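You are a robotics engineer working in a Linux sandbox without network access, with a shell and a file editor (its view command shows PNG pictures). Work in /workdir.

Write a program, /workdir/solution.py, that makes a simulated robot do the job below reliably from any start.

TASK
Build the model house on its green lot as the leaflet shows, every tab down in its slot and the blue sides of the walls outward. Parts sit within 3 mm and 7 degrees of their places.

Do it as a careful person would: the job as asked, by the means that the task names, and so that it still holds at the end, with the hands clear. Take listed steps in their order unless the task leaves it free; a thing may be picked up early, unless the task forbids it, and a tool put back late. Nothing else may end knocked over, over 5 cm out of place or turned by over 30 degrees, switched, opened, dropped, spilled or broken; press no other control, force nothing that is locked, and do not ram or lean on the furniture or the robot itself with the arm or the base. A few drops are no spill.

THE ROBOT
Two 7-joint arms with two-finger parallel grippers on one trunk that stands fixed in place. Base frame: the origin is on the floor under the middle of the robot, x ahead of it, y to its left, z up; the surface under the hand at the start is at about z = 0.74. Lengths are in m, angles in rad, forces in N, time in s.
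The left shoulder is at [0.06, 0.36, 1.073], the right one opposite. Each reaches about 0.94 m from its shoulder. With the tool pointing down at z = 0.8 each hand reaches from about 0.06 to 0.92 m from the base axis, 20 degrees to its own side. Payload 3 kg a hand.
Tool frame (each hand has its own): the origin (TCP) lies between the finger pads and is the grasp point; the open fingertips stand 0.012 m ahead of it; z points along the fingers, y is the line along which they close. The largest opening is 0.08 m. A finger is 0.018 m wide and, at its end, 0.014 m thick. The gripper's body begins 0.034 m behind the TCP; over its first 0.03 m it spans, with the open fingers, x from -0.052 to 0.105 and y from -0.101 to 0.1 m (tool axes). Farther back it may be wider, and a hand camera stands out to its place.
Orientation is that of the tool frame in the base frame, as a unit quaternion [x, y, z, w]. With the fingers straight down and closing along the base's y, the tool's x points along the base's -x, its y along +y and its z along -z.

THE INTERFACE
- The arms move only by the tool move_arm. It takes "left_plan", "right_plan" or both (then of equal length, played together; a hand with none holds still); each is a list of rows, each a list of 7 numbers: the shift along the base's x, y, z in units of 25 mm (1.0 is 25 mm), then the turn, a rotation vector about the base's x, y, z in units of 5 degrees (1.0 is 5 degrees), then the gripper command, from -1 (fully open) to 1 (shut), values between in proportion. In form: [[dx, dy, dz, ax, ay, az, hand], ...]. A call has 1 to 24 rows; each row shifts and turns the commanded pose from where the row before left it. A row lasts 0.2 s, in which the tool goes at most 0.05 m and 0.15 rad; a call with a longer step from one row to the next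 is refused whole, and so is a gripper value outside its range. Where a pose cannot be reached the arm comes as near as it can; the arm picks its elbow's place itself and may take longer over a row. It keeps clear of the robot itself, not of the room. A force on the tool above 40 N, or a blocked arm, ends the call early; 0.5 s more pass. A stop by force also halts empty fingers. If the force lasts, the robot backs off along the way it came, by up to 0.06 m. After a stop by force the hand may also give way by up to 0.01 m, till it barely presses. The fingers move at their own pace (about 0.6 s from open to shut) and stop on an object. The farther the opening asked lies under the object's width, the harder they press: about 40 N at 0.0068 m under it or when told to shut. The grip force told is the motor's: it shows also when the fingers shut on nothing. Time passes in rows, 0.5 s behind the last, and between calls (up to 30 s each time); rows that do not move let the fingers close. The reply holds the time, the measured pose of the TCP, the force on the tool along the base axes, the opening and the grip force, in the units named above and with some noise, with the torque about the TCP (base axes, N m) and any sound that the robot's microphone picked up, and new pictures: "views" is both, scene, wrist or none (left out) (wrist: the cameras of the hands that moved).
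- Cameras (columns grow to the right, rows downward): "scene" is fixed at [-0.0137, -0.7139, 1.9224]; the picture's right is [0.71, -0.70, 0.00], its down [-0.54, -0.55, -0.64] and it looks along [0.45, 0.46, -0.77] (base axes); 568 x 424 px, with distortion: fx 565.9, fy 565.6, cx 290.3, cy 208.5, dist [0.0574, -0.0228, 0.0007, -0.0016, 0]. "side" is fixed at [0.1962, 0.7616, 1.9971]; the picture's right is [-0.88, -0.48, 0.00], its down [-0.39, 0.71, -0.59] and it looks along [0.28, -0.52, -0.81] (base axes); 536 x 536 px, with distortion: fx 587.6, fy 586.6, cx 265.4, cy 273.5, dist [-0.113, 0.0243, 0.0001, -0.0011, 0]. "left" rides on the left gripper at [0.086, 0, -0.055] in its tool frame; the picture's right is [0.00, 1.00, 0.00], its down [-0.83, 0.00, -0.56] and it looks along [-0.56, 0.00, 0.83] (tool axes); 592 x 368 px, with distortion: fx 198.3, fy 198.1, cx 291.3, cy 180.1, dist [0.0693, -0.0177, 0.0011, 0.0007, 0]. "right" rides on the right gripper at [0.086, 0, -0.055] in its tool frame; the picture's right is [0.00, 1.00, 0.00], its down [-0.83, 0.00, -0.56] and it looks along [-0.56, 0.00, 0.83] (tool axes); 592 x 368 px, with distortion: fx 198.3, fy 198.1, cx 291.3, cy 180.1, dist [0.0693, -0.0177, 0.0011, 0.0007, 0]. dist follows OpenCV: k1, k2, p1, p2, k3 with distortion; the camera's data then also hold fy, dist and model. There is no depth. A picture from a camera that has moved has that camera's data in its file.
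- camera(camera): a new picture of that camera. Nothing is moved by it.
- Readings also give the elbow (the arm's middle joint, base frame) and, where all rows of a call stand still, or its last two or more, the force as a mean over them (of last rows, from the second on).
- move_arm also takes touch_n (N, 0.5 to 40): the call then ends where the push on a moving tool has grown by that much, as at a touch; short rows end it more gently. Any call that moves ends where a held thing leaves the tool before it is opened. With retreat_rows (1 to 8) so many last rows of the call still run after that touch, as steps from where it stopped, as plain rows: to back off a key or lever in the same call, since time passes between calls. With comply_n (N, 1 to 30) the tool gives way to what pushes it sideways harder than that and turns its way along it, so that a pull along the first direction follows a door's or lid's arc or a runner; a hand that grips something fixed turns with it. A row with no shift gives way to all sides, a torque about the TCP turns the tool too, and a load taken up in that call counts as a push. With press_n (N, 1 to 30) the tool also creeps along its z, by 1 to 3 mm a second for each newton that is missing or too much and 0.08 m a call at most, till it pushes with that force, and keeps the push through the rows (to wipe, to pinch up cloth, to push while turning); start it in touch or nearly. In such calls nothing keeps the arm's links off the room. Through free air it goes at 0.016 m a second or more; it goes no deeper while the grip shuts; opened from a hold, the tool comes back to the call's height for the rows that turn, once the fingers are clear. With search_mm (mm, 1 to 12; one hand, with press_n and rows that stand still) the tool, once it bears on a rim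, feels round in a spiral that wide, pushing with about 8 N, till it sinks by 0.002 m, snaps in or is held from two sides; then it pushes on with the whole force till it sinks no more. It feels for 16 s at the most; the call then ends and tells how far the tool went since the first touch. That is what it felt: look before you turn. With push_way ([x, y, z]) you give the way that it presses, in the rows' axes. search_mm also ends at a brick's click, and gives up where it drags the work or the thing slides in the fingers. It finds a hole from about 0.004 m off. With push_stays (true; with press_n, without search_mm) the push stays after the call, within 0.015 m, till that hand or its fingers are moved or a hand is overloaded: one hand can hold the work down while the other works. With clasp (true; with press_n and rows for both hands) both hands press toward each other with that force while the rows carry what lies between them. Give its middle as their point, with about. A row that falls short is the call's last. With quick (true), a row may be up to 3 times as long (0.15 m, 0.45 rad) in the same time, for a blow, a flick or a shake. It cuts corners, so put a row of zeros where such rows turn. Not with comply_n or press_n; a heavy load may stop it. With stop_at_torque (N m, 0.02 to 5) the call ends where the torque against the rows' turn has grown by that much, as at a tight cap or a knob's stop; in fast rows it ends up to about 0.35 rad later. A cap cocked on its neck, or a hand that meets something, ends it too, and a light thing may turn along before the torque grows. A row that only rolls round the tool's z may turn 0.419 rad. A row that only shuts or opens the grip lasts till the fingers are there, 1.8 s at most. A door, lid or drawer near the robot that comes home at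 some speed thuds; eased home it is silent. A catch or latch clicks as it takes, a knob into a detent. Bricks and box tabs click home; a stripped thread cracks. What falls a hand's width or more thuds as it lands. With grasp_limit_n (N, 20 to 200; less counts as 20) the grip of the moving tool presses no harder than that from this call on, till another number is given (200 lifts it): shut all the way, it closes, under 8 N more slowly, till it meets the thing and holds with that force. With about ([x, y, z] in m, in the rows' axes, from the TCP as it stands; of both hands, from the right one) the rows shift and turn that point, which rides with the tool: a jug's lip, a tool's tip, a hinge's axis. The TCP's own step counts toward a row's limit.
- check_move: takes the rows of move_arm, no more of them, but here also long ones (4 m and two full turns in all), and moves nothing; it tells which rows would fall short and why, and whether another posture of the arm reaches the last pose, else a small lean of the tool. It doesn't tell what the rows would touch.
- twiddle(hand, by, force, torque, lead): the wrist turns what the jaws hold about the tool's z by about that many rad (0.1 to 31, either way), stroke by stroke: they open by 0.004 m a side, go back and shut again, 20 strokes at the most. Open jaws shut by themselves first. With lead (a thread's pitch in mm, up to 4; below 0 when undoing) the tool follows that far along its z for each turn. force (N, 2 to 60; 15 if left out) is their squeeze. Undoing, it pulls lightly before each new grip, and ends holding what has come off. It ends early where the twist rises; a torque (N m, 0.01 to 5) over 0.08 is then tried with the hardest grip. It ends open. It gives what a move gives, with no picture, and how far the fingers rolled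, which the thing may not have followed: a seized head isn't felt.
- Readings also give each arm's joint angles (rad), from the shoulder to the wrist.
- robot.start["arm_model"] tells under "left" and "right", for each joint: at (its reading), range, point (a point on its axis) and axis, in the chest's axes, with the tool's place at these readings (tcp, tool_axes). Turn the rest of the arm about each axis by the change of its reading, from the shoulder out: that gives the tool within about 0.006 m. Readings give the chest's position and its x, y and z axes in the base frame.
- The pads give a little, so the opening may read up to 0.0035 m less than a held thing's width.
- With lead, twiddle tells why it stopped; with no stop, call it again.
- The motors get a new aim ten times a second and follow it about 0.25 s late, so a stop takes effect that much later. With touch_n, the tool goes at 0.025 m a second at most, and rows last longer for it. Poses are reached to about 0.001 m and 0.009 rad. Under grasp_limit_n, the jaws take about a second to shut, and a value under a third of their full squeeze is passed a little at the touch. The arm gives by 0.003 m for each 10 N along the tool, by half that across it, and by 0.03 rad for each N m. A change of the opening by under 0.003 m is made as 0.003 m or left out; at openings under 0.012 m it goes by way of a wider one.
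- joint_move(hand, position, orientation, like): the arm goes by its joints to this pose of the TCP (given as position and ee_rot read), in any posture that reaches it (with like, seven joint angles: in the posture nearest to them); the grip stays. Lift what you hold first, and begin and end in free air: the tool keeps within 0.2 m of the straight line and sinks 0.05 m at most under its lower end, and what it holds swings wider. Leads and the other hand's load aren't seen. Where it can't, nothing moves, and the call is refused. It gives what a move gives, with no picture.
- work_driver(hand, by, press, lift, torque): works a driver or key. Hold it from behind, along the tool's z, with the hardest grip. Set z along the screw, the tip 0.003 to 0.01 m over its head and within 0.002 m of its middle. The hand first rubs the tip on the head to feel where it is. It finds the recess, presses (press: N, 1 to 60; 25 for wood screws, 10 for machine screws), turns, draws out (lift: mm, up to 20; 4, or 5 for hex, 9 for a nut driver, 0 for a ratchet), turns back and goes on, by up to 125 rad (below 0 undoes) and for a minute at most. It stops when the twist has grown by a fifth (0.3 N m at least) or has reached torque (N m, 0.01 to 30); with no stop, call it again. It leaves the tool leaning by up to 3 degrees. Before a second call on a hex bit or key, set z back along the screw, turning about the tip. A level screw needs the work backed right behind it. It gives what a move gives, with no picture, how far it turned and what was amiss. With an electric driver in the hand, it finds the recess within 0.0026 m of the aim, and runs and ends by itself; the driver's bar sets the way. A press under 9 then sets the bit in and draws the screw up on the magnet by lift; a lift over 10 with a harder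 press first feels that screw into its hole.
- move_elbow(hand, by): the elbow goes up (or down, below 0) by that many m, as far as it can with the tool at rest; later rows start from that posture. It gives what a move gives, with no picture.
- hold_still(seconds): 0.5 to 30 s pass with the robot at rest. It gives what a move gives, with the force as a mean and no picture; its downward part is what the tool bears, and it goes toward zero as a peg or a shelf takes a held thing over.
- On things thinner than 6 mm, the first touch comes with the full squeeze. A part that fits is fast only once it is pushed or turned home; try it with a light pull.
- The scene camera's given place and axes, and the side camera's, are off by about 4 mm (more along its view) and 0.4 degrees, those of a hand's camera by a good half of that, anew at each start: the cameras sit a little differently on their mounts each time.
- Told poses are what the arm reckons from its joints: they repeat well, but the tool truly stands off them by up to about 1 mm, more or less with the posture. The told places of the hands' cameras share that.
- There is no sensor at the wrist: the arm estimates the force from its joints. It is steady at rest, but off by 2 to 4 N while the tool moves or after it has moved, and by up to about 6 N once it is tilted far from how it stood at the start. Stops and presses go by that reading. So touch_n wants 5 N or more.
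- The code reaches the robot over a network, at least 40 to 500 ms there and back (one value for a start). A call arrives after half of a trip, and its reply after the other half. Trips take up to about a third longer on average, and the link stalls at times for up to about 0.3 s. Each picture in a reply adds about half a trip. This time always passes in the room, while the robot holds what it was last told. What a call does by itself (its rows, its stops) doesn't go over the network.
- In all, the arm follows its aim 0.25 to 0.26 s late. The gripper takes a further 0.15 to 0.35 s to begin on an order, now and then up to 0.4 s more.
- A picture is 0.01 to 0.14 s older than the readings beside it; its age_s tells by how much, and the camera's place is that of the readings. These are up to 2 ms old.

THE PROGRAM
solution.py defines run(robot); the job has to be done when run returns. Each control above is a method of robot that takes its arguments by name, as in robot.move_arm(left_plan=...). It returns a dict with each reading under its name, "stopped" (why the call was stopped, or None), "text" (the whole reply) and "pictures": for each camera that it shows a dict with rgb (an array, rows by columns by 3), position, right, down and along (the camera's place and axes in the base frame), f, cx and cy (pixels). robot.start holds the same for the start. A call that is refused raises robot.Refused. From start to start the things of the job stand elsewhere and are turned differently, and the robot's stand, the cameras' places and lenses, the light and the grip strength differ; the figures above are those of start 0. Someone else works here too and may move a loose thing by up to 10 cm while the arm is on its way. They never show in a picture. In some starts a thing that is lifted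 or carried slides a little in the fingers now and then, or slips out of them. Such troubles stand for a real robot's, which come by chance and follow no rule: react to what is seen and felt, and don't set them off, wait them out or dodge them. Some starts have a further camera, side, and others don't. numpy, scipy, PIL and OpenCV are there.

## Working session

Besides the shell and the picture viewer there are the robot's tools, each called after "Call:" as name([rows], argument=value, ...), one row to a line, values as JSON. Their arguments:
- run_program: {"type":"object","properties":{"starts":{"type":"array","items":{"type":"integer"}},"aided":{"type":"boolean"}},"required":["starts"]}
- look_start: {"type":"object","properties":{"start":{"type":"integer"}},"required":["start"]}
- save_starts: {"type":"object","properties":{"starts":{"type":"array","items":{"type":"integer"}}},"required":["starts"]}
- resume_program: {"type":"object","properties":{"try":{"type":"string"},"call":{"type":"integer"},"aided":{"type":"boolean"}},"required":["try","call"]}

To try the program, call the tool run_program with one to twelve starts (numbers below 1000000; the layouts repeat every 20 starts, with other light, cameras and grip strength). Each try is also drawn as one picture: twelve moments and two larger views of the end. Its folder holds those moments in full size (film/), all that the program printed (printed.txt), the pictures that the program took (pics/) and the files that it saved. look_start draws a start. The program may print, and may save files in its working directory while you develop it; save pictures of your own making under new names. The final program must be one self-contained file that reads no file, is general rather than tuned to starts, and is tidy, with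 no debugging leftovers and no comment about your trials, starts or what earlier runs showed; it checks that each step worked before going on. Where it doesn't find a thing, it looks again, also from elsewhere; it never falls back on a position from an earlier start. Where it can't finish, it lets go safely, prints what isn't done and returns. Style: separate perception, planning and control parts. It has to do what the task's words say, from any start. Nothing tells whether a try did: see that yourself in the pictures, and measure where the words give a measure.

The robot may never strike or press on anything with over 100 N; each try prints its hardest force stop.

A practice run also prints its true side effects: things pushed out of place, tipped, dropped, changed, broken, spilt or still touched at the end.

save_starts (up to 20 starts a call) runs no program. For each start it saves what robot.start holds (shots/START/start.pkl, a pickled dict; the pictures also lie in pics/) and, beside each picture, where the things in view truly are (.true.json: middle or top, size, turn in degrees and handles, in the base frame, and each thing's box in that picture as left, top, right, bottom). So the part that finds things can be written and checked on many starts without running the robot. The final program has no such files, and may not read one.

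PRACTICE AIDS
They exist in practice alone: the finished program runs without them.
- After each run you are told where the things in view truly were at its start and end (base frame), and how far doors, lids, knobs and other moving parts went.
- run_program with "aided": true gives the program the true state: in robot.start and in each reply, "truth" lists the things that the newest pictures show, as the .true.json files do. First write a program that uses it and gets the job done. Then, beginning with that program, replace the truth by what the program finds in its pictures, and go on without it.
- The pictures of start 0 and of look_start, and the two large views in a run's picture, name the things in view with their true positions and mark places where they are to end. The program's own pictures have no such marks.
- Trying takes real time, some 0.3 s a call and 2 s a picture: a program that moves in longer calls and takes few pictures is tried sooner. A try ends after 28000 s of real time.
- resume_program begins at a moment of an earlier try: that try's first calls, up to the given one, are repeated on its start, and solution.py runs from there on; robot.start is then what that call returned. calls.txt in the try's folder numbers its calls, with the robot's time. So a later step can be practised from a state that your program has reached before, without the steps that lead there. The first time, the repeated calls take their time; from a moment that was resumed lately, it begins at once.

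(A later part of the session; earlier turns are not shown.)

```bash
cd /workdir && cat src/b_kit.py
```

```text
# =============================================================================================
# The kit: shapes, colours, grips and places
# =============================================================================================

(ANYTHING, TABLE, WHITE, BLUE, GLASS, RED, WOOD, FLOOR, LAWN, SOIL, SLOT, SLATE, PINK, LEAF, BARK,
 PAPER, BRICK) = range(17)

HALF_TURN = [np.eye(4), turn(EZ, np.pi)]
ANY_TURN = [turn(EZ, k * 15 * DEG) for k in range(24)]
TAB_DEPTH = 8 * MM


class Polygon:
    """A flat convex patch of paint; its points run anticlockwise round its normal."""

    def __init__(self, points, normal, paint):
        spokes = points - points.mean(0)
        order = np.argsort(np.arctan2(spokes @ np.cross(normal, spokes[0]), spokes @ spokes[0]))
        self.points, self.normal, self.paint = points[order], np.asarray(normal, float), paint

    def covers(self, points):
        inward = np.cross(self.normal, np.roll(self.points, -1, 0) - self.points)
        inside = (points @ inward.T >= (inward * self.points).sum(1)).all(1)
        return inside & (np.abs((points - self.points[0]) @ self.normal) < 1e-6)


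def decal(paint, normal, corners):
    return Polygon(np.unique(np.array(corners, float), axis=0) * MM, normal, paint)


def marking(paint, x, y, length, width):
    return decal(paint, EZ, box((x - length / 2, x + length / 2), (y - width / 2, y + width / 2), 0))


def hole(x, y):
    return decal(SLOT, EZ, np.array(lathe([(4.1, 0)], 12)) + (x, y, 0))


class Kind:
    """One kind of thing, in its own frame: the origin is on the plane it sits on, tabs point down.

    twins:  the turns after which it looks and fits the same
    grips:  (point, closing axis, width) in millimetres
    berths: (kind's name, pose) of the slots it offers to other things
    leans:  poses short of its seat in which it may be let go, where the hand has no room otherwise
    """

    def __init__(self, name, solids, decals=(), twins=(np.eye(4),), grips=(), berths=(), leans=(), spacing=5 * MM):
        self.name, self.twins, self.grips, self.berths, self.leans = name, np.array(twins), grips, berths, leans
        self.body = Body(solids, spacing)
        self.faces = [Polygon(s.points[ring], s.planes[k, :3], s.paints[k])
                      for s in solids for k, ring in enumerate(s.faces)]
        self.decals = list(decals)

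    @cached_property
    def outline(self):
        """Samples along every visible edge: point, direction, both faces' normals, paint, length."""
        rows = []
        spacing = np.clip(self.body.radius / 25, 2 * MM, 6 * MM)

        def add(a, b, normal, beyond, paint, rounded):
            for point in along_line(a, b, spacing):
                length = np.linalg.norm(b - a) / max(1, round(np.linalg.norm(b - a) / spacing))
                rows.append(np.r_[point, unit(b - a), normal, beyond, paint, length, rounded])

        for solid in self.body.solids:
            for k, ring in enumerate(solid.faces):
                for a, b in zip(ring, np.roll(ring, -1)):
                    other = sum(solid.sides[min(a, b), max(a, b)]) - k
                    add(solid.points[a], solid.points[b], solid.planes[k, :3], solid.planes[other, :3],
                        solid.paints[k], solid.rounded)
        rows = np.array(rows)
        past_edge = rows[:, :3] + 0.3 * MM * np.cross(rows[:, 3:6], rows[:, 6:9]) - 0.05 * MM * rows[:, 6:9]
        past_other = rows[:, :3] - 0.3 * MM * np.cross(rows[:, 3:6], rows[:, 9:12]) - 0.05 * MM * rows[:, 9:12]
        exposed = (self.body.distance(past_edge) > 0) & ((self.body.distance(past_other) > 0) | (rows[:, 14] > 0))
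        rows = list(rows[exposed])
        for patch in self.decals:
            for a, b in zip(patch.points, np.roll(patch.points, -1, 0)):
                if patch.paint != GLASS:
                    add(a, b, patch.normal, -patch.normal, patch.paint, False)
        rows = np.array(rows)
        return SimpleNamespace(point=rows[:, :3], tangent=rows[:, 3:6], normal=rows[:, 6:9], beyond=rows[:, 9:12],
                               paint=rows[:, 12].astype(int), length=rows[:, 13], rounded=rows[:, 14] > 0)

    @cached_property
    def skin(self):
        """Samples spread evenly over the surface, in random order, and from where each is seen."""
        count, rng = 1500, np.random.default_rng(0)
        fans = [(face, k) for face in self.faces for k in range(1, len(face.points) - 1)]
        triangles = np.array([face.points[[0, k, k + 1]] for face, k in fans])
        areas = np.cumsum(np.linalg.norm(np.cross(*np.moveaxis(triangles[:, 1:] - triangles[:, :1], 1, 0)), axis=1)) / 2
        steps = rng.permutation(count) + 0.5
        chosen = np.searchsorted(areas, steps / count * areas[-1])
        reach, side = np.sqrt(steps * 0.7548777 % 1), steps * 0.5698403 % 1
        weights = np.c_[1 - reach, reach * side, reach * (1 - side)]
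        points = np.einsum('nk,nkd->nd', weights, triangles[chosen])
        normals = np.array([face.normal for face, _ in fans])[chosen]
        paints = np.array([face.paint for face, _ in fans])[chosen]
        for patch in self.decals:
            paints[patch.covers(points)] = patch.paint
        bare = self.body.distance(points + 0.1 * MM * normals) > 0
        points, normals = points[bare], normals[bare]
        seen = np.array([(normals @ way < 0.05) | ~self.body.hides(points + 0.3 * MM * normals, 10 * way)
                         for way in SIGHT_LINES])
        return SimpleNamespace(point=points.astype(np.float32), normal=normals.astype(np.float32),
                               paint=paints[bare], seen=seen, area=areas[-1] * bare.mean())

    @cached_property
    def rests(self):
        """Orientations in which it can lie on a level surface, upright first."""
        hull = Solid(self.body.corners / MM)
        weight = self.skin.point.mean(0)
        downs = [-EZ]
        for plane, ring in zip(hull.planes, hull.faces):
            foot = weight - (weight @ plane[:3] + plane[3]) * plane[:3]
            face = Polygon(hull.points[ring], plane[:3], None)
            alike = self.twins[:, :3, :3] @ plane[:3] @ np.array(downs).T
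            if face.covers(foot[None])[0] and alike.max() < np.cos(9 * DEG):
                downs.append(plane[:3])
        return [bring(down, -EZ) for down in downs]


class Thing:
    """A thing of some kind; its pose is None while its whereabouts are not known."""

    def __init__(self, kind, at=None):
        self.kind, self.pose = kind, at

    @property
    def middle(self):
        return apply(self.pose, self.kind.body.middle)


SIGHT_LINES = sphere_points(80)


def place(x, y, yaw=0, z=0):
    return flat_pose(x * MM, y * MM, z * MM, yaw * DEG)


def tab(x, length, width, paint):
    spans = [((x - length / 2 + inset, x + length / 2 - inset), width / 2 - inset, z)
             for inset, z in ((0, (-6.8, 0)), (1, (-8, -8)))]
    return Solid(box(*spans[0]) + box(*spans[1]), paint)


def siding(normal):
    return BLUE if normal[1] < -0.9 else WHITE


def window(x, width, z=(22, 44)):
    return decal(GLASS, -EY, box((x - width / 2, x + width / 2), (-3, -3), z))


def doorway(x):
    return [decal(WOOD, side * EY, box((x - 8, x + 8), (3 * side, 3 * side), (0, 38))) for side in (-1, 1)]


def wall_grips(xs, half_length, height, tabs, thickness=6):
    """Across the faces near every rim, and from the top edge to the bottom edge."""
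    ends = [(side * (half_length - 7), height / 2) for side in (-1, 1)]
    faces = [((x, 0, z), EY, thickness) for x, z in [(x, z) for x in xs for z in (height - 6, 5)] + ends]
    bottoms = [-8 if any(abs(x - middle) < length / 2 + 7 for middle, length in tabs) else 0 for x in xs]
    return faces + [((x, 0, (height + low) / 2), EZ, height - low) for x, low in zip(xs, bottoms)]


def round_grips(levels):
    return [((0, 0, z), spin[:3, 0], width) for z, width in levels for spin in ANY_TURN[:12]]


def tree(name, crown, paint, levels):
    stem = [Solid(lathe(profile, 12), BARK, rounded=True) for profile in
            ([(3, -8), (4, -7), (4, crown[0][1] + 1)], [(8.1, 0), (8.1, 1), (4.5, 4)])]
    return Kind(name, stem + [Solid(lathe(crown), paint, rounded=True)], twins=ANY_TURN,
                grips=round_grips(levels))


def outer_wall(name, tabs, decals):
    return Kind(name, [Solid(box(83.5, 3, (0, 55)), siding)] + [tab(x, length, 6, WHITE) for x, length in tabs],
                decals, grips=wall_grips((0, -15, 15, -35, 35, -55, 55, -72, 72), 83.5, 55, tabs))


def roof_solids():
    def plate(x, near, far):
        return Solid([(a, y, 82 - 0.49 * abs(y) + up) for a in x for y in (near, far) for up in (0, 3.5)], SLATE)

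    plates = [plate(x, side * near, side * 67) for side in (-1, 1) for x, near in (((-100, 90), 0), ((90, 100), 13))]
    ribs = [Solid([(x + side, y, z) for side in (-1.5, 1.5) for y, z in ((-30, 67.5), (30, 67.5), (0, 82.2))], WOOD)
            for x in (-81, 81)]
    return plates + ribs + [Solid(box(45, 7, (82, 98)), SLATE)]


HALL = Kind(
    'hall wall',
    [Solid(box(83.4, 3, (0, 25.5)), WHITE), tab(0, 100, 6, WHITE)]
    + [Solid(box(x, 3, (25.5, 52)), WHITE) for x in ((-83.4, -35.6), 28.4, (35.6, 83.4))],
    doorway(0), HALF_TURN, wall_grips((0, -15, 15, -55, 55, -72, 72), 83.4, 52, [(0, 100)]))
CROSS = Kind(
    'cross wall',
    [Solid(box(48.4, 3, (26, 52)), WHITE), tab(-27, 22, 6, WHITE), tab(27, 22, 6, WHITE)]
    + [Solid(box(x, 3, (0, 26)), WHITE) for x in ((-48.4, -3.6), (3.6, 48.4))],
    doorway(-27) + doorway(27), HALF_TURN, wall_grips((-19, 19, -28, 28, -38, 38), 48.4, 52, [(-27, 22), (27, 22)]))
WINDOW_WALL = outer_wall('window wall', [(0, 120)], [window(-55, 24), window(0, 24), window(55, 24)])
DOOR_WALL = outer_wall('door wall', [(-45, 50), (45, 50)],
                       [window(-68, 14), window(36, 56, (17, 44)),
                        decal(RED, -EY, box((-43, -27), (-3, -3), (0, 39)))])
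GABLE = Kind(
    'gable', [Solid(slab([(-55, 0), (55, 0), (55, 55), (0, 82), (-55, 55)], 3), siding), tab(0, 80, 6, WHITE)],
    [window(-32, 18), window(32, 18)],
    grips=[((x, 0, z), EY, 6) for x in (0, -14, 14, -30, 30, -46, 46) for z in (75 - 0.49 * abs(x), 5)]
    + [((x, 0, 28), EY, 6) for x in (-48, 48)] + [((x, 0, 31), EZ, 62) for x in (-50, 50)])
FENCE = Kind(
    'fence',
    [Solid(box(50, 2.5, z), WHITE) for z in ((0, 4), (14, 18))] + [tab(0, 80, 5, WHITE)]
    + [Solid(box((x - 1.7, x + 1.7), 2.5, (4, 24)), WHITE) for x in np.linspace(-48.3, 48.3, 15)],
    twins=HALF_TURN, grips=wall_grips((0, -14, 14, -28, 28, -41, 41), 50, 24, [(0, 80)], 5),
    leans=[turn(EX, lean * DEG) @ shift(0, 0, 3.5 * MM) for lean in (7, 10)])
CHIMNEY = Kind(
    'chimney', [Solid(box(9, 12, (0, 104)), BRICK), tab(0, 12, 18, BRICK)], twins=HALF_TURN,
    grips=[((0, 0, z), axis, width) for z in (96, 84, 68, 50, 30, 12) for axis, width in ((EX, 18), (EY, 24))])
PORCH = Kind(
    'porch',
    [Solid(box(20, 11, (0, 4)), WHITE), Solid(box(21, 11, (39, 45)), WHITE), tab(0, 28, 12, WHITE)]
    + [Solid(box(x, 10, (4, 39)), WHITE) for x in ((-19, -15), (15, 19))],
    twins=HALF_TURN,
    grips=[((0, y, 41), EX, 42) for y in (0, -5, 5)] + [((0, 0, 21), EX, 38), ((0, 0, 3), EX, 40), ((0, 0, 18.5), EZ, 53)]
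    + [((x, 0, z), EY, 22) for x in (0, -13, 13) for z in (41, 3)])
SIGN = Kind(
    'sign',
    [Solid(box(17, 7, (0, 3)), BARK), tab(0, 28, 8, BARK), Solid(box((-15.5, -10.5), 2.5, (3, 48)), WHITE),
     Solid(box((-10.5, 23), 2.5, (39, 44)), WHITE), Solid(box((-5, 23), 1.5, (19, 39)), RED)],
    grips=[((3.75, 0, z), EX, 38.5) for z in (38, 28)] + [((x, 0, 39), EY, 5) for x in (-4, 12)]
    + [((-13, 0, 24), EY, 5), ((0, 0, 1), EX, 34), ((0, 0, 1), EY, 14), ((4, 0, 18), EZ, 52)])
CHERRY = tree('cherry tree', [(21.4 * np.sin(a), 39 - 21.2 * np.cos(a)) for a in np.linspace(0.2, 2.94, 9)], PINK,
              [(39, 42)])
CYPRESS = tree('cypress', [(8, 12), (13.1, 22), (13.1, 50), (9, 70), (2, 88)], LEAF,
               [(46, 26), (36, 26), (26, 26), (56, 26), (64, 23)])
ROOF = Kind(
    'roof', roof_solids(),
    grips=[((x, 0, 93), EY, 14) for x in (0, -18, 18, -34, 34)]
    + [((x, side * y, 83.75 - 0.49 * y), unit([0, side * 0.49, 1]), 3.2)
       for x, y in ((0, 60), (-55, 60), (55, 60), (-92, 45), (92, 45)) for side in (-1, 1)]
    + [((x, 0, 72), EX, 3) for x in (-81, 81)])

# The leaflet's steps in order: the part, its place on the lot, and the side (x, y in the lot's
# frame) from which it is brought in so that it does not graze its neighbours on the way down.
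LEAFLET_STEPS = [
    (HALL, place(-10, 30), (0, 0)),
    (CROSS, place(-42, 30, 90), (0, 0)),
    (CROSS, place(22, 30, 90), (0, 0)),
    (WINDOW_WALL, place(-10, 82, 180), (0, 1)),
    (DOOR_WALL, place(-10, -22), (0, -1)),
    (GABLE, place(-97, 30, -90), (-1, 0)),
    (GABLE, place(77, 30, 90), (1, 0)),
    (PORCH, place(-45, -38), (0, -1)),
    (CHIMNEY, place(90.5, 30), (1, 0)),
    (ROOF, place(-10, 30), (0, 0)),
    (CHERRY, place(120, -60), (0, 0)),
    (CYPRESS, place(-128, 70), (-1, 0)),
    (CYPRESS, place(-128, 22), (-1, 0)),
    (SIGN, place(-114, -72), (0, 0)),
    (FENCE, place(30, -90), (0, 0)),
]

LOT_HEIGHT = 21.4 * MM
LOT = Kind(
    'lot', [Solid(box(150, 105, (-8, 0)), LAWN), Solid(box(152, 107, (-21.4, -8)), SOIL)],
    [marking(FLOOR, -10, 30, 180, 110), marking(WHITE, -45, -76.75, 24, 56.5)]
    + [marking(SLOT, *slot) for slot in (
        (-10, 30, 100, 6), (-42, 57, 6, 22), (22, 57, 6, 22), (-42, 3, 6, 22), (22, 3, 6, 22), (-10, 82, 120, 6),
        (-55, -22, 50, 6), (35, -22, 50, 6), (-97, 30, 6, 80), (77, 30, 6, 80), (90.5, 30, 12, 18),
        (-45, -38, 28, 12), (-114, -72, 28, 8), (30, -90, 80, 5))]
    + [hole(-128, 70), hole(-128, 22), hole(120, -60)],
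    berths=[(kind.name, at) for kind, at, _ in LEAFLET_STEPS])

RACK_ORDER = [HALL, CROSS, CROSS, WINDOW_WALL, DOOR_WALL, GABLE, GABLE, FENCE]
RACK_SLOTS = [place(0, (k - 3.5) * 34) for k in range(len(RACK_ORDER))]
RACK = Kind('rack', [Solid(box(89, 138, (-16, 0)), WOOD)], twins=HALF_TURN,
            berths=[(kind.name, slot) for kind in dict.fromkeys(RACK_ORDER) for slot in RACK_SLOTS])
STRIP = Kind('strip', [Solid(box(150, 30, (-16, 0)), WOOD)],
             [marking(SLOT, -72, 0, 12, 28), marking(SLOT, 134, 11, 8, 28), hole(-16, 0), hole(32, 0), hole(86, 0)], berths=[('chimney', place(-125, 0)), ('porch', place(-72, 0, 90))]
             + [(name, place(x, 0)) for name in ('cherry tree', 'cypress') for x in (-16, 32, 86)])
STAND = Kind('leaflet', [Solid(slab([(-150, 0), (-150, 4), (0, 263), (150, 4), (150, 0)], 210), PAPER)],
             twins=HALF_TURN, spacing=15 * MM)
SHEET_FOOT = Kind('foot of the leaflet', [Solid(slab([(-150, 4), (-149, 4), (-105, 82), (-104, 82)], 210), PAPER)])

# The robot's own shape. The hand is in the tool frame; a finger's frame is on its pad; the wrist's
# z is the sixth joint's axis; a limb's z runs from its far joint back to its near one.
PALM = Kind('hand', [Solid(corners, ANYTHING) for corners in (
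    box(17, 101, (-100, -34)), box(17, 60, (-34, -34)) + box(32, 45, (-105, -85)), box((-52, -17), 16, (-80, -45)),
    box((76, 110), 15, (-84, -50)), slab([(30, -100), (30, -84), (80, -64), (80, -84)], 15),
    lathe([(46, -260), (46, -105)], 10), lathe([(88, -156), (88, -112)], 10))], spacing=8 * MM)
FINGER = Kind('finger', [Solid(corners, ANYTHING) for corners in (
    box(9, (0, 14), (-6, 12)), box(9, (0, 14), (-6, -6)) + box(10.5, (10, 26), (-22, -22)),
    box(10.5, (10, 26), (-34, -22)))], spacing=4 * MM)
WRIST = Kind('wrist', [Solid(lathe([(40, -110), (60, -55), (60, 55), (40, 110)], 10), ANYTHING)], spacing=20 * MM)
LIMB = Kind('limb', [Solid(lathe([(55, 0), (68, 120), (68, 400), (40, 450)], 10), ANYTHING)], spacing=20 * MM)

CAMERA_ON_TOOL = pose(np.array([[0, 1, 0], [-0.8263, 0, -0.5631], [-0.5631, 0, 0.8263]]).T, [0.086, 0, -0.055])


def fingers(tool, opening):
    return [Thing(FINGER, tool @ side @ shift(0, opening / 2, 0)) for side in HALF_TURN]
```

```bash
cd /workdir && sed -n 1,340p src/c_perception.py
```

```text
# =============================================================================================
# Perception
# =============================================================================================

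# A colour is told relative to the table's: the logarithm of its brightness, and of its red and
# its blue over its green. Each paint is a mixture of (share, three means, three spreads).
PAINT_COLOURS = {
    TABLE: [(0.7, 0.0, 0.0, 0.0, 0.12, 0.012, 0.015), (0.3, -0.25, 0.005, -0.005, 0.22, 0.02, 0.025)],
    WHITE: [(0.5, 0.25, 0.03, -0.065, 0.18, 0.015, 0.02), (0.5, -0.25, 0.035, -0.075, 0.32, 0.025, 0.035)],
    BLUE: [(0.7, -0.7, -0.21, 0.07, 0.3, 0.045, 0.035), (0.3, -0.95, -0.1, 0.02, 0.35, 0.07, 0.06)],
    GLASS: [(1.0, -1.1, 0.03, -0.07, 0.4, 0.07, 0.09)],
    RED: [(0.7, -0.55, 0.65, -0.06, 0.35, 0.22, 0.05), (0.3, -0.7, 0.35, -0.12, 0.5, 0.17, 0.08)],
    WOOD: [(0.6, -0.05, 0.16, -0.29, 0.18, 0.025, 0.045), (0.4, -0.6, 0.17, -0.31, 0.35, 0.035, 0.055)],
    FLOOR: [(1.0, -0.3, 0.28, -0.37, 0.28, 0.04, 0.055)],
    LAWN: [(0.8, -0.42, -0.25, -0.56, 0.16, 0.025, 0.04), (0.2, -0.8, -0.22, -0.53, 0.3, 0.05, 0.08)],
    SOIL: [(1.0, -1.35, 0.2, -0.16, 0.25, 0.07, 0.09)],
    SLOT: [(1.0, -1.35, 0.05, -0.34, 0.5, 0.2, 0.2)],
    SLATE: [(0.7, -0.6, -0.01, 0.025, 0.18, 0.015, 0.018), (0.3, -1.1, 0.02, -0.03, 0.28, 0.05, 0.08)],
    PINK: [(1.0, -0.15, 0.39, 0.11, 0.24, 0.035, 0.03)],
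    LEAF: [(1.0, -0.9, -0.27, -0.43, 0.25, 0.05, 0.07)],
    BARK: [(1.0, -0.9, 0.2, -0.21, 0.3, 0.06, 0.07)],
    PAPER: [(0.7, 0.25, 0.04, -0.09, 0.2, 0.025, 0.04), (0.3, -0.3, 0.0, -0.15, 0.45, 0.12, 0.2)],
    BRICK: [(1.0, -1.1, 0.03, -0.05, 0.28, 0.045, 0.08)],
}
DARK_FLOOR = 8.0
# Colours are quantised on a scale that is finest near grey.
COLOUR_SCALE = np.array([2.0, 0.08, 0.08], np.float32)
COLOUR_LOW = np.array([-0.95, -2.8, -3.1], np.float32)
COLOUR_STEP = np.array([0.03, 0.1, 0.1], np.float32)
COLOUR_BINS = (46, 62, 55)


def colour_odds():
    """For every paint, the log-likelihood of every quantised colour."""
    axes = [scale * np.sinh(low + step * (np.arange(bins) + 0.5))
            for scale, low, step, bins in zip(COLOUR_SCALE, COLOUR_LOW, COLOUR_STEP, COLOUR_BINS)]
    odds = np.zeros((len(PAINT_COLOURS) + 1, np.prod(COLOUR_BINS)), np.float32)
    for paint, mixture in PAINT_COLOURS.items():
        density = 0
        for share, *numbers in mixture:
            bells = [np.exp(-0.5 * ((axis - mean) / spread) ** 2) / (2.507 * spread)
                     for axis, mean, spread in zip(axes, numbers[:3], numbers[3:])]
            density = density + share * np.einsum('i,j,k->ijk', *bells).ravel()
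        odds[paint] = np.log(density + 0.3)
    odds[ANYTHING] = 1.0
    return odds


def typical_tone(mixture):
    _, light, red, blue = mixture[0][:4]
    return np.exp(light - (red + blue) / 3 + np.array([red, 0, blue]))


COLOUR_ODDS = colour_odds()
PAINT_TONES = np.array([np.ones(3)] + [typical_tone(PAINT_COLOURS[paint]) for paint in sorted(PAINT_COLOURS)])


def colour_of(logs):
    return np.stack([logs.mean(-1), logs[..., 0] - logs[..., 1], logs[..., 2] - logs[..., 1]], -1)


class Canvas:
    """What a pinhole camera would see of the known things: the paint and 1 / depth of each pixel."""

    def __init__(self, lens, paint, nearness):
        self.lens, self.paint, self.nearness = lens, paint, nearness

    def copy(self):
        return Canvas(self.lens, self.paint.copy(), self.nearness.copy())

    def draw(self, things, camera):
        for thing in things:
            relative = inverse(camera) @ thing.pose
            eye = inverse(relative)[:3, 3]
            for lift, patches in ((1.0, thing.kind.faces), (1.0001, thing.kind.decals)):
                for patch in patches:
                    distance = (patch.points[0] - eye) @ patch.normal
                    if distance < -1e-5:
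                        plane = relative[:3, :3] @ patch.normal * (lift / distance)
                        self.fill(apply(relative, patch.points), plane, patch.paint)
        return self

    def fill(self, points, plane, paint):
        nearest, farthest = points[:, 2].min(), points[:, 2].max()
        if nearest < 0.01:
            return
        focal, centre = self.lens
        pixels = points[:, :2] / points[:, 2:] * focal + centre
        x0, y0 = np.maximum(pixels.min(0), 0).astype(int)
        x1, y1 = np.minimum(pixels.max(0) + 2, self.paint.shape[::-1]).astype(int)
        if x1 <= x0 or y1 <= y0:
            return
        mask = np.zeros((y1 - y0, x1 - x0), np.uint8)
        cv2.fillConvexPoly(mask, np.round((pixels - (x0, y0)) * 16).astype(np.int32), 1, shift=4)
        nearness = ((np.arange(x0, x1) - centre[0]) * (plane[0] / focal) + plane[2]
                    + (np.arange(y0, y1)[:, None] - centre[1]) * (plane[1] / focal))
        nearness = np.clip(nearness, 1 / farthest, 1.0001 / nearest)
        front = (mask > 0) & (nearness > self.nearness[y0:y1, x0:x1])
        self.nearness[y0:y1, x0:x1][front] = nearness[front]
        self.paint[y0:y1, x0:x1][front] = paint


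class Table:
    """The table top: its height and the corners of the part known to be there."""

    def __init__(self):
        self.height, self.low, self.high = 0.74, np.array([0.25, -0.55]), np.array([1.1, 0.55])

    def grid(self, low, high, cell):
        xs, ys = [np.arange(low[k], high[k], cell) for k in (0, 1)]
        return np.stack(np.meshgrid(xs, ys, [self.height], indexing='ij'), -1)[:, :, 0].astype(np.float32)

    def find_sides(self, views):
        """Its side edges are the innermost steps in brightness that run all along x."""
        grid = self.grid((0.45, -0.95), (1.05, 0.95), 5 * MM)
        steps = []
        for view in views:
            local = apply(inverse(view.camera), grid)
            index = view.index(view.pixels(local))
            light = np.where(view.blind.take(index) | (local[..., 2] < 0.05), np.nan, view.rgb[..., 1].take(index))
            steps.append(np.abs(np.log((light[:, 2:] + DARK_FLOOR) / (light[:, :-2] + DARK_FLOOR))))
        steps, ys = np.ma.median(np.ma.masked_invalid(np.vstack(steps)), 0).filled(0), grid[0, 1:-1, 1]
        for corner, side in ((self.low, -1), (self.high, 1)):
            corner[1] = side * np.abs(ys[(side * ys > 0.45) & (steps > 0.08)]).min(initial=0.75)


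class Eye:
    """What has been learnt about one hand's camera: its true place on the mount, and its colour cast."""

    def __init__(self):
        self.mount = np.eye(4)
        self.table_colour = None


class View:
    """One picture of a hand's camera, undistorted, with its colours told relative to the table's."""

    def __init__(self, eye, picture, robot_parts, table):
        self.eye, self.slack, self.table = eye, np.eye(4), table
        axes = np.array([picture['right'], picture['down'], picture['along']]).T
        self.told = pose(Rotation.from_matrix(axes).as_matrix(), picture['position'])
        self.focal, self.centre = picture['f'], np.array([picture['cx'], picture['cy']]) - 0.5
        self.size = np.array(picture['rgb'].shape[1::-1])
        lenses = [np.array([[self.focal, 0, self.centre[0]], [0, focal_y, self.centre[1]], [0, 0, 1]])
                  for focal_y in (picture.get('fy', self.focal), self.focal)]
        maps = cv2.initUndistortRectifyMap(lenses[0], np.array(picture.get('dist', [0.0] * 5), float), None,
                                           lenses[1], tuple(self.size), cv2.CV_32FC1)
        rgb = cv2.remap(np.ascontiguousarray(picture['rgb']), *maps, cv2.INTER_CUBIC)
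        self.blind = self.blind_spots(maps, robot_parts)
        self.rgb = cv2.GaussianBlur(rgb, (0, 0), 0.6)
        logs = np.log(self.rgb.astype(np.float32) + DARK_FLOOR)
        self.table_colour = self.balance(logs)
        colours = colour_of(logs - self.table_colour.astype(np.float32))
        bins = ((np.arcsinh(colours / COLOUR_SCALE) - COLOUR_LOW) / COLOUR_STEP).astype(np.int32)
        self.code = np.ravel_multi_index(np.moveaxis(bins, -1, 0), COLOUR_BINS, mode='clip').astype(np.int32)
        self.backdrop = self.odds = None

    @property
    def camera(self):
        return self.told @ self.eye.mount @ self.slack

    def blank(self):
        shape = self.size[::-1]
        return Canvas((self.focal, self.centre), np.zeros(shape, np.uint8), np.full(shape, 0.1, np.float32))

    def blind_spots(self, maps, robot_parts):
        """Pixels that show the robot itself or lie outside the picture."""
        hidden = self.blank().draw(robot_parts, self.camera).nearness > 0.1
        hidden |= (maps[0] < 0) | (maps[0] > self.size[0] - 1) | (maps[1] < 0) | (maps[1] > 0.92 * self.size[1])
        hidden[[0, -1]] = hidden[:, [0, -1]] = True
        return cv2.dilate(hidden.astype(np.uint8), np.ones((7, 7), np.uint8)) > 0

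    def bare_table(self):
        canvas, camera = self.blank(), self.camera.astype(np.float32)
        across, down = [((np.arange(n) - c) / self.focal).astype(np.float32) for n, c in zip(self.size, self.centre)]
        rays = [row[0] * across + row[1] * down[:, None] + row[2] for row in camera[:3]]
        nearness = np.maximum(rays[2] / np.float32(self.table.height - camera[2, 3]), 0.1)
        canvas.paint[:] = TABLE
        for k in (0, 1):
            reach = camera[k, 3] + rays[k] / nearness
            canvas.paint[(reach < self.table.low[k]) | (reach > self.table.high[k])] = ANYTHING
        canvas.nearness[:] = nearness
        return canvas

    def balance(self, logs):
        """The table's colour in this picture: the commonest grey where the table ought to be."""
        logs = logs[::3, ::3][((self.bare_table().paint == TABLE) & ~self.blind)[::3, ::3]]
        colours, known = colour_of(logs), self.eye.table_colour
        if len(logs) < 300:
            return np.full(3, 4.9) if known is None else known
        cast = np.median(colours[:, 1:], 0) if known is None else colour_of(known)[1:]
        for tolerance in (0.04, 0.03, 0.02):
            grey = (np.abs(colours[:, 1:] - cast) < tolerance).all(1) & (colours[:, 0] > 4.1)
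            if grey.sum() < 300:
                return np.median(logs, 0) if known is None else known
            if known is None:
                cast = np.median(colours[grey, 1:], 0)
        tint = np.array([cast[0], 0, cast[1]])
        self.eye.table_colour = np.percentile(colours[grey, 0], 65) + tint - tint.mean()
        return self.eye.table_colour

    def expect(self, things):
        """Take these things as known, so that only what they don't explain counts as evidence."""
        self.backdrop = self.bare_table().draw([thing for thing in things if thing.pose is not None], self.camera)
        self.backdrop.nearness[self.blind] = 1000
        self.backdrop.paint[self.backdrop.paint == PAPER] = ANYTHING
        self.odds = COLOUR_ODDS[self.backdrop.paint, self.code]

    def pixels(self, local):
        """Pixel places of points in the camera's frame."""
        return local[..., :2] * (self.focal / np.maximum(local[..., 2:], 1e-3)) + self.centre

    def index(self, pixels):
        """Flat indices of pixel places; what falls outside lands on the blind border."""
        columns = np.clip(pixels[..., 0] + 0.5, 0, self.size[0] - 1).astype(np.int32)
        return np.clip(pixels[..., 1] + 0.5, 0, self.size[1] - 1).astype(np.int32) * self.size[0] + columns

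    def evidence(self, local, paints):
        """How much better these paints explain the picture at these points, and which are in sight."""
        index = self.index(self.pixels(local))
        in_sight = (local[..., 2] > 0.02) & (self.backdrop.nearness.take(index) * (local[..., 2] - 2 * MM) < 1)
        gain = COLOUR_ODDS.take(paints * COLOUR_ODDS.shape[1] + self.code.take(index)) - self.odds.take(index)
        return np.clip(gain, -3, np.float32(3) * (self.backdrop.paint.take(index) != ANYTHING)) * in_sight, in_sight


def colour_scores(kind, poses, views, samples):
    """For each pose: the evidence summed over the pixels the thing would cover, and their number."""
    skin = kind.skin
    points, normals, paints = skin.point[:samples], skin.normal[:samples], skin.paint[:samples]
    scores, covered = np.zeros((2, len(poses)))
    for view in views:
        relative = (inverse(view.camera) @ poses).astype(np.float32)
        axes, origins = relative[:, :3, :3], relative[:, None, :3, 3]
        local = points @ axes.transpose(0, 2, 1) + origins
        eyes = -(origins @ axes)[:, 0]
        facing = eyes @ normals.T - (points * normals).sum(1)
        seen = skin.seen[((eyes - kind.body.middle) @ SIGHT_LINES.T).argmax(1), :samples]
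        gain, in_sight = view.evidence(local, paints)
        area = np.maximum(facing, 0) * (seen & in_sight) / np.maximum(local[..., 2], 0.02) ** 3
        area *= view.focal ** 2 * skin.area / len(points)
        scores += (gain * area).sum(1)
        covered += area.sum(1)
    return scores, covered


def match_edges(view, thing, canvas, reach):
    """Look across each edge of the thing that is in sight for the edge in the picture, up to `reach` px off."""
    edge, relative = thing.kind.outline, inverse(view.camera) @ thing.pose
    to_eye = inverse(relative)[:3, 3] - edge.point
    contour = (to_eye * edge.beyond).sum(1) <= 0
    local = apply(relative, edge.point)
    live = np.flatnonzero(((to_eye * edge.normal).sum(1) > 0) & (contour | ~edge.rounded) & (local[:, 2] > 0.02))
    local = local[live]
    pixels = view.pixels(local)
    stroke = view.pixels(local + edge.tangent[live] @ relative[:3, :3].T * edge.length[live, None]) - pixels
    outward = unit(stroke[:, ::-1] * (-1, 1))
    inner, outer = view.index(pixels - 1.0 * outward), view.index(pixels + 2.0 * outward)
    nearness = np.maximum(canvas.nearness.take(inner), canvas.nearness.take(outer))
    clear = (nearness * (local[:, 2] - 6 * MM) < 1) & (canvas.paint.take(inner) == edge.paint[live])
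    live, local, pixels, outward, outer = live[clear], local[clear], pixels[clear], outward[clear], outer[clear]
    if not len(live):
        return None
    offsets = np.arange(-reach - 1, reach + 1.01, 0.5)
    places = (pixels[:, None] + offsets[:, None] * outward[:, None]).astype(np.float32)
    profile = cv2.remap(view.rgb, places, None, cv2.INTER_LINEAR) * np.exp(-view.table_colour)
    slope = profile[:, 3:] + profile[:, 2:-1] - profile[:, 1:-2] - profile[:, :-3]
    offsets = (offsets[3:] + offsets[:-3]) / 2
    contrast = PAINT_TONES[canvas.paint.take(outer)] - PAINT_TONES[edge.paint[live]]
    strength = np.maximum((slope * unit(contrast)[:, None]).sum(2), 0.6 * np.linalg.norm(slope, axis=2))
    before, peak, after = strength[:, :-2], strength[:, 1:-1], strength[:, 2:]
    merit = np.where((peak >= before) & (peak > after), np.sqrt(peak), 0) * np.exp(-0.7 * (offsets[1:-1] / reach) ** 2)
    best = np.arange(len(live)), merit.argmax(1)
    miss = offsets[1:-1][best[1]] + 0.25 * (before - after)[best] / np.minimum((before + after - 2 * peak)[best], -1e-6)
    push = np.c_[outward, -(outward * local[:, :2]).sum(1) / local[:, 2]] * (view.focal / local[:, 2:])
    return SimpleNamespace(
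        point=apply(view.camera, local), push=push @ view.camera[:3, :3].T, miss=np.clip(miss, -reach, reach),
        sure=np.clip(peak[best] / 0.1 - 0.3, 0, 1) * (merit[best] > 0),
        weight=np.linalg.norm(stroke[clear], axis=1) * np.where(contour[live], 1, 0.5)
        * np.where(contrast.any(1), 1, 0.4))


class Freedom:
    """A small unknown motion in a given frame, and how far it is expected to go (mm, degrees)."""

    def __init__(self, frame, shifts, turns):
        self.frame, self.step = frame, np.zeros(6)
        self.spread = np.r_[np.broadcast_to(shifts, 3) * MM, np.broadcast_to(turns, 3) * DEG]

    @property
    def motion(self):
        return shift(self.step[:3]) @ turn(self.step[3:])

    def moved(self, T):
        return self.frame @ self.motion @ inverse(self.frame) @ T


def leverage(frame, edges):
    """How each matched edge moves in the picture with a small motion in this frame."""
    return np.c_[edges.push @ frame[:3, :3], np.cross(edges.point - frame[:3, 3], edges.push) @ frame[:3, :3]]


def adjust(fits, views, reaches=(4, 3, 2, 2), slacks=None, mounts=None):
    """Fit things to the edges in the views, whose backdrops must leave them out.

    fits, slacks and mounts give a Freedom for each thing, view and eye that may move.
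    """
    slacks, mounts = slacks or {}, mounts or {}
    freedoms = [*fits.values(), *slacks.values(), *mounts.values()]
    columns = {id(freedom): slice(6 * k, 6 * k + 6) for k, freedom in enumerate(freedoms)}
    stiffness = np.concatenate([freedom.spread for freedom in freedoms]) ** -2.0
    starts = {thing: thing.pose for thing in fits}
    starts.update({view: view.slack for view in slacks})
    starts.update({eye: eye.mount for eye in mounts})
    for reach in reaches:
        rows, misses, weights = [np.zeros((0, len(stiffness)))], [[]], [[]]
        for view in views:
            canvas = view.backdrop.copy().draw(fits, view.camera)
            for thing, freedom in fits.items():
                edges = match_edges(view, thing, canvas, reach)
                if edges is None:
                    continue
                row = np.zeros((len(edges.miss), len(stiffness)))
                row[:, columns[id(freedom)]] = leverage(freedom.frame @ freedom.motion, edges)
                for wobble in (slacks.get(view), mounts.get(view.eye)):
                    if wobble:
                        row[:, columns[id(wobble)]] = -leverage(view.camera, edges)
                rows.append(row)
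                misses.append(edges.miss)
                weights.append(edges.sure * edges.weight * 0.7)
        rows, misses, weights = np.vstack(rows), np.concatenate(misses), np.concatenate(weights)
        steps, change = np.concatenate([freedom.step for freedom in freedoms]), np.zeros(len(stiffness))
        for tolerance in (0.6 * reach, 0.4 * reach, 0.25 * reach):
            weighted = rows.T * (weights / (1 + ((misses - rows @ change) / tolerance) ** 2))
            change = np.linalg.solve(weighted @ rows + np.diag(stiffness), weighted @ misses - stiffness * steps)
        for freedom in freedoms:
            freedom.step = freedom.step + change[columns[id(freedom)]]
        for thing, freedom in fits.items():
            thing.pose = freedom.moved(starts[thing])
```

```bash
cd /workdir && sed -n 340,660p src/c_perception.py
```

```text
            thing.pose = freedom.moved(starts[thing])
        for view, freedom in slacks.items():
            view.slack = starts[view] @ freedom.motion
        for eye, freedom in mounts.items():
            eye.mount = starts[eye] @ freedom.motion


def judge(thing, views):
    """How well the thing at its pose explains the views, whose backdrops must leave it out."""
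    (score,), (covered,) = colour_scores(thing.kind, thing.pose[None], views, None)
    length = found = 0
    for view in views:
        edges = match_edges(view, thing, view.backdrop.copy().draw([thing], view.camera), 2)
        if edges is not None:
            length += edges.weight.sum()
            found += edges.weight @ (edges.sure * np.exp(-0.5 * (edges.miss / 0.8) ** 2))
    colour, edges = score / max(covered, 1), found / max(length, 1)
    return SimpleNamespace(score=max(score + 0.5 * covered, 0) * edges ** 2, covered=covered, colour=colour,
                           edges=edges, good=edges > 0.55 and colour > 0.5 and covered > 100)


class Relief:
    """The height of the known things over the table, seen from straight above."""
    CELL, ABOVE = 3 * MM, 60.0

    def __init__(self, things, table):
        self.table, self.corner = table, np.array([0.1, 1.0])
        camera = shift(self.corner, table.height + self.ABOVE) @ turn(EX, np.pi)
        canvas = Canvas((self.ABOVE / self.CELL, np.zeros(2)), np.zeros((670, 400), np.uint8),
                        np.full((670, 400), 1 / self.ABOVE))
        self.heights = camera[2, 3] - 1 / canvas.draw(things, camera).nearness

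    def at(self, points):
        cells = ((points[..., :2] - self.corner) * (1, -1) / self.CELL + 0.5).astype(int)
        return self.heights[np.clip(cells[..., 1], 0, 669), np.clip(cells[..., 0], 0, 399)]

    def rest(self, kind, poses):
        """The poses lowered or raised until they touch."""
        points = kind.body.wire[::len(kind.body.wire) // 100 + 1] @ poses[:, :3, :3].transpose(0, 2, 1)
        points += poses[:, None, :3, 3]
        poses = poses.copy()
        poses[:, 2, 3] += (self.at(points) - points[..., 2]).max(1)
        return poses


def lowest(kind, poses):
    return (poses[..., 2, :3] @ kind.body.corners.T).min(-1) + poses[..., 2, 3]


def unexplained_spots(kind, views, table, count, near=None):
    """The places (x, y) that show most of this kind's colours where no known thing accounts for them."""
    cell = 6 * MM
    low, high = table.low, table.high
    if near is not None:
        low, high = np.maximum(low, near[0][:2] - near[1]), np.minimum(high, near[0][:2] + near[1])
    if (high - low < 2 * cell).any():
        return []
    grid = table.grid(low, high, cell)
    paints = np.flatnonzero(np.bincount(kind.skin.paint) > 0.15 * len(kind.skin.paint))
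    strength = np.zeros(grid.shape[:2], np.float32)
    for height in (6, 20, 35, 55, 75, 100):
        total, seen = 0, 1
        for view in views:
            local = apply(inverse(view.camera).astype(np.float32), grid + np.float32(height * MM) * EZ)
            gains, in_sight = zip(*[view.evidence(local, paint) for paint in paints])
            total, seen = total + np.max(gains, 0), seen + in_sight[0]
        strength = np.maximum(strength, total / seen - 0.5)
    strength = cv2.GaussianBlur(strength.astype(np.float32), (0, 0), 0.35 * kind.body.radius / cell)
    spots = []
    while len(spots) < count and strength.max() > 0.02:
        spots.append(grid[np.unravel_index(strength.argmax(), strength.shape)][:2].astype(float))
        strength[np.linalg.norm(grid[..., :2] - spots[-1], axis=2) < 0.9 * kind.body.radius] = 0
    return spots


def scatter(poses, middle, shifts, turns, rng):
    """The poses with random shifts and random turns about the given middle, of these spreads."""
    turned = poses.copy()
    turned[:, :3, :3] = Rotation.from_rotvec(rng.normal(size=(len(poses), 3)) * turns).as_matrix() @ poses[:, :3, :3]
    turned[:, :3, 3] += (poses[:, :3, :3] - turned[:, :3, :3]) @ middle + rng.normal(size=(len(poses), 3)) * shifts
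    return turned


def distinct(kind, poses, scores, count, apart):
    """The best poses that do not just repeat one another."""
    probes = np.c_[kind.body.middle + np.vstack([np.eye(3), -np.eye(3)]) * 0.7 * kind.body.radius, np.ones(6)].T
    if len(kind.twins) > 2:
        probes = probes[:, [2, 5]]
    order = np.argsort(-scores)[:50 * count]
    marks = (poses[order] @ probes)[:, :3]
    alive, chosen = np.ones(len(order), bool), []
    while alive.any() and len(chosen) < count:
        chosen.append(order[alive.argmax()])
        for twin in kind.twins[:2]:
            alive &= np.linalg.norm(marks - (poses[chosen[-1]] @ twin @ probes)[:3], axis=1).max(1) > apart
    return poses[chosen]


def climb(kind, poses, views, table, level, rng):
    """Improve guesses by colour alone, trying ever smaller random changes on ever fewer of them."""
    radius, middle = kind.body.radius, kind.body.middle
    poses = distinct(kind, poses, colour_scores(kind, poses, views, 100)[0], 24, 0.5 * radius)
    for size, count, samples in ((0.2, 24, 100), (0.15, 16, 150), (0.1, 12, 200), (0.08, 8, 300), (0.05, 6, 400),
                                 (0.035, 5, 500), (0.025, 4, 600), (0.015, 4, 800)):
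        poses, brood = poses[:count], 600 // count // (1 + samples // 400)
        tilting = (np.arange(brood * len(poses)) % 2)[:, None] * (not level)
        spread = np.where(np.arange(brood * len(poses)) % brood, size, 0)[:, None] * np.where(EZ, tilting, 1)
        turns = 1.3 * spread[:, :1] * np.where(EZ, 1, tilting)
        tries = scatter(np.repeat(poses, brood, 0), middle, spread * radius, turns, rng)
        if not level:
            tries[:, 2, 3] += np.maximum(0, np.minimum(table.height, np.repeat(lowest(kind, poses), brood))
                                         - lowest(kind, tries))
        scores = colour_scores(kind, tries, views, samples)[0].reshape(len(poses), brood)
        best = scores.argmax(1) + brood * np.arange(len(poses))
        poses = distinct(kind, tries[best], scores.max(1), count, 0.15 * radius)
    return poses


def level_freedom(thing, reach=5):
    return Freedom(shift(thing.middle), (reach, reach, 0.7), (0.15, 0.15, reach))


def loose_freedom(thing):
    return Freedom(shift(thing.middle), 4, 8)


def rested_pose(thing, table):
    """The nearest pose in which the thing could rest on the bare table."""
    downs = np.vstack([thing.kind.twins[:, :3, :3] @ -rest[2, :3] for rest in thing.kind.rests])
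    down = downs[(downs @ -thing.pose[2, :3]).argmax()]
    rested = shift(thing.middle) @ bring(thing.pose[:3, :3] @ down, -EZ) @ shift(-thing.middle) @ thing.pose
    rested[2, 3] += table.height - lowest(thing.kind, rested)
    return rested


def polish(kind, guess, views, table, level=False):
    """Fit a guess to the edges; returns the thing so posed and how well it fits."""
    thing = Thing(kind, guess)
    adjust({thing: level_freedom(thing) if level else loose_freedom(thing)}, views)
    fit = judge(thing, views)
    rested = Thing(kind, rested_pose(thing, table))
    if not level and angle_between(rested.pose, thing.pose) < 14 * DEG and abs(rested.middle - thing.middle)[2] < 6 * MM:
        adjust({rested: level_freedom(rested)}, views, (3, 2, 2))
        rested_fit = judge(rested, views)
        rested_fit.score += 0.08 * abs(rested_fit.score)
        if rested_fit.score > fit.score:
            return rested, rested_fit
    return thing, fit


def best_of(candidates):
    return max(candidates, key=lambda pair: pair[1].score)


def turn_over(thing, fit, views, table, level=False):
    """Of a fitted thing and the same turned end for end, the one that fits best."""
    candidates, middle = [(thing, fit)], thing.kind.body.middle
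    for axis in np.eye(3)[2 if level else 0:]:
        if len(thing.kind.twins) == 1 or axis[0]:
            flipped = thing.pose @ shift(middle) @ turn(axis, np.pi) @ shift(-middle)
            candidates.append(polish(thing.kind, flipped, views, table, level))
    return best_of(candidates)


def search(kind, views, known, table, near=None, level=False, hint=None):
    """The best pose of a thing of this kind in the views, on the whole table or `near` (point, radius).

    Returns the thing and its fit, or None. A `level` thing stands upright on the table; a `hint`
    is the pose in which it was last seen.
    """
    rng, found = np.random.default_rng(len(views)), []
    for view in views:
        view.expect(known)
    if hint is not None:
        found.append(turn_over(*polish(kind, hint, views, table, level), views, table, level))
    berths = np.array([host.pose @ at @ flip for host in known for name, at in host.kind.berths
                       if name == kind.name for flip in HALF_TURN])
    if len(berths):
        for guess in distinct(kind, berths, colour_scores(kind, berths, views, None)[0], 2, 5 * MM):
            found.append(polish(kind, guess, views, table, True))
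            found[-1][1].score *= 1.08
    radius, middle, relief = kind.body.radius, kind.body.middle, Relief([] if level else known, table)
    turns = np.array([spin @ rest for rest in kind.rests[:1 if level else None] for spin in ANY_TURN])
    for spot in unexplained_spots(kind, views, table, 4, near):
        if found and best_of(found)[1].good and best_of(found)[1].edges > 0.65:
            break
        poses = np.repeat(turns, 900 // len(turns), 0)
        if not level:
            poses = np.vstack([poses, scatter(poses[::2], middle, 0, 0.6, rng)])
        poses[:, :3, 3] = np.r_[spot, 0] - poses[:, :3, :3] @ middle
        poses = relief.rest(kind, scatter(poses, middle, 0.2 * radius * (1 - EZ), 0.1 * EZ, rng))
        best = best_of(polish(kind, guess, views, table, level) for guess in climb(kind, poses, views, table, level, rng))
        found.append(turn_over(*best, views, table, level))
    return best_of(found) if found else None


def find_stand(views, table):
    """The leaflet's stand: it faces the robot from the far side of the table."""
    for view in views:
        view.expect([])
    poses = np.array([flat_pose(x, y, table.height, yaw * DEG) for x in np.arange(0.9, 1.25, 0.025)
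                      for y in np.arange(-0.4, 0.41, 0.05) for yaw in range(-30, 31, 10)])
    guesses = climb(SHEET_FOOT, poses, views, table, True, np.random.default_rng(0))
    return best_of(polish(STAND, guess, views, table, True) for guess in guesses)[0]


class World:
    """What is believed to stand where."""

    def __init__(self):
        self.table = Table()
        self.stand, self.lot, self.rack, self.strip = [Thing(kind) for kind in (STAND, LOT, RACK, STRIP)]
        self.parts = [Thing(kind) for kind, _, _ in LEAFLET_STEPS]

    @property
    def bases(self):
        return [self.lot, self.rack, self.strip]

    def known(self, *left_out):
        return [thing for thing in [self.stand, *self.bases, *self.parts]
                if thing.pose is not None and thing not in left_out]

    def riders(self, base):
        """The parts that stand in the slots of a base."""
        if base.pose is None:
            return []
        return [part for part in self.parts if part.pose is not None and any(
            name == part.kind.name and distance_between(base.pose @ at, part.pose) < 4 * MM
            for name, at in base.kind.berths)]

    def move(self, thing, to):
        for rider in self.riders(thing):
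            rider.pose = to @ inverse(thing.pose) @ rider.pose
        thing.pose = to

    def find(self, thing, views, near=None):
        """Search the views for the thing and take over its pose if it fits well. Returns the best find."""
        level = thing in self.bases
        found = search(thing.kind, views, self.known(thing, *self.riders(thing)), self.table, near, level, thing.pose)
        if found and found[1].good:
            if thing.kind is RACK:
                found[0].pose = self.rack_facing(found[0].pose, views)
            self.move(thing, found[0].pose)
        return found

    def rack_facing(self, at, views):
        """The rack looks alike from both ends; the walls in it tell which end is which."""
        if self.rack.pose is not None:
            return min((at @ twin for twin in RACK.twins), key=lambda T: angle_between(T, self.rack.pose))
        return max((at @ twin for twin in RACK.twins), key=lambda T: sum(
            colour_scores(kind, (T @ slot)[None], views, None)[0][0] for kind, slot in zip(RACK_ORDER, RACK_SLOTS)))

    def fill_rack(self):
        """Until each is looked at, the walls are taken to stand in the rack as the kit is packed."""
        for kind, slot in zip(RACK_ORDER, RACK_SLOTS):
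            part = next(part for part in self.parts if part.kind is kind and part.pose is None)
            part.pose = self.rack.pose @ slot

    def absent(self, views, *left_out):
        """The known things whose colours are missing where the views should show them."""
        things = [thing for thing in self.known(self.stand, *left_out)]
        for view in views:
            view.expect(self.known())
        absent = []
        for thing in things:
            skin, expected, met = thing.kind.skin, 0, 0
            for view in views:
                relative = inverse(view.camera) @ thing.pose
                local = apply(relative, skin.point)
                index = view.index(view.pixels(local))
                area = np.maximum(-dot(local, skin.normal @ relative[:3, :3].T), 0) / np.maximum(local[:, 2], 0.02) ** 3
                area *= np.abs(view.backdrop.nearness.take(index) * local[:, 2] - 1) < 0.015
                area *= view.focal ** 2 * skin.area / len(local)
                expected += area.sum()
                met += area @ (COLOUR_ODDS[skin.paint, view.code.take(index)] > 0)
            if expected > 150 and met < 0.6 * expected:
                absent.append(thing)
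        return absent

    def review(self, views, *left_out):
        """Find again whatever is no longer where it was."""
        for thing in self.absent(views, *left_out):
            if thing in self.bases or thing in self.absent(views, *left_out):
                self.find(thing, views, (thing.middle, 0.15))

    def calibrate(self, views):
        """Fit the lot and the cameras' true places on their mounts together."""
        for view in views:
            view.expect(self.known(self.lot))
        adjust({self.lot: Freedom(self.lot.pose, (5, 5, 2), (0.1, 0.1, 3))}, views, (5, 4, 3, 2, 2),
               {view: Freedom(np.eye(4), 0.3, 0.08) for view in views},
               {view.eye: Freedom(np.eye(4), (2, 2, 4), 0.35) for view in views})
        self.table.height = self.lot.pose[2, 3] - LOT_HEIGHT

    def fit_with_lot(self, part, freedom, own, others):
        """Fit a part and the lot together. The `own` view sets the frame; the others may be a little off it."""
        views, lot = [own, *others], Thing(LOT, self.lot.pose)
        for view in views:
            view.expect(self.known(self.lot, part))
            view.slack = np.eye(4)
        adjust({part: freedom, lot: Freedom(lot.pose, (2, 2, 0.8), (0.15, 0.15, 1))}, views, (5, 4, 3, 2, 2),
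               {view: Freedom(np.eye(4), 0.7, 0.15) for view in others})
        for view in views:
            view.expect(self.known(self.lot))
        lot_fit = judge(lot, views)
        if lot_fit.good:
            riders = [rider for rider in self.riders(self.lot) if rider is not part]
            for thing in [*riders, self.lot]:
                thing.pose = lot.pose @ inverse(self.lot.pose) @ thing.pose
        for view in views:
            view.expect(self.known(part))
        return judge(part, views), lot_fit
```

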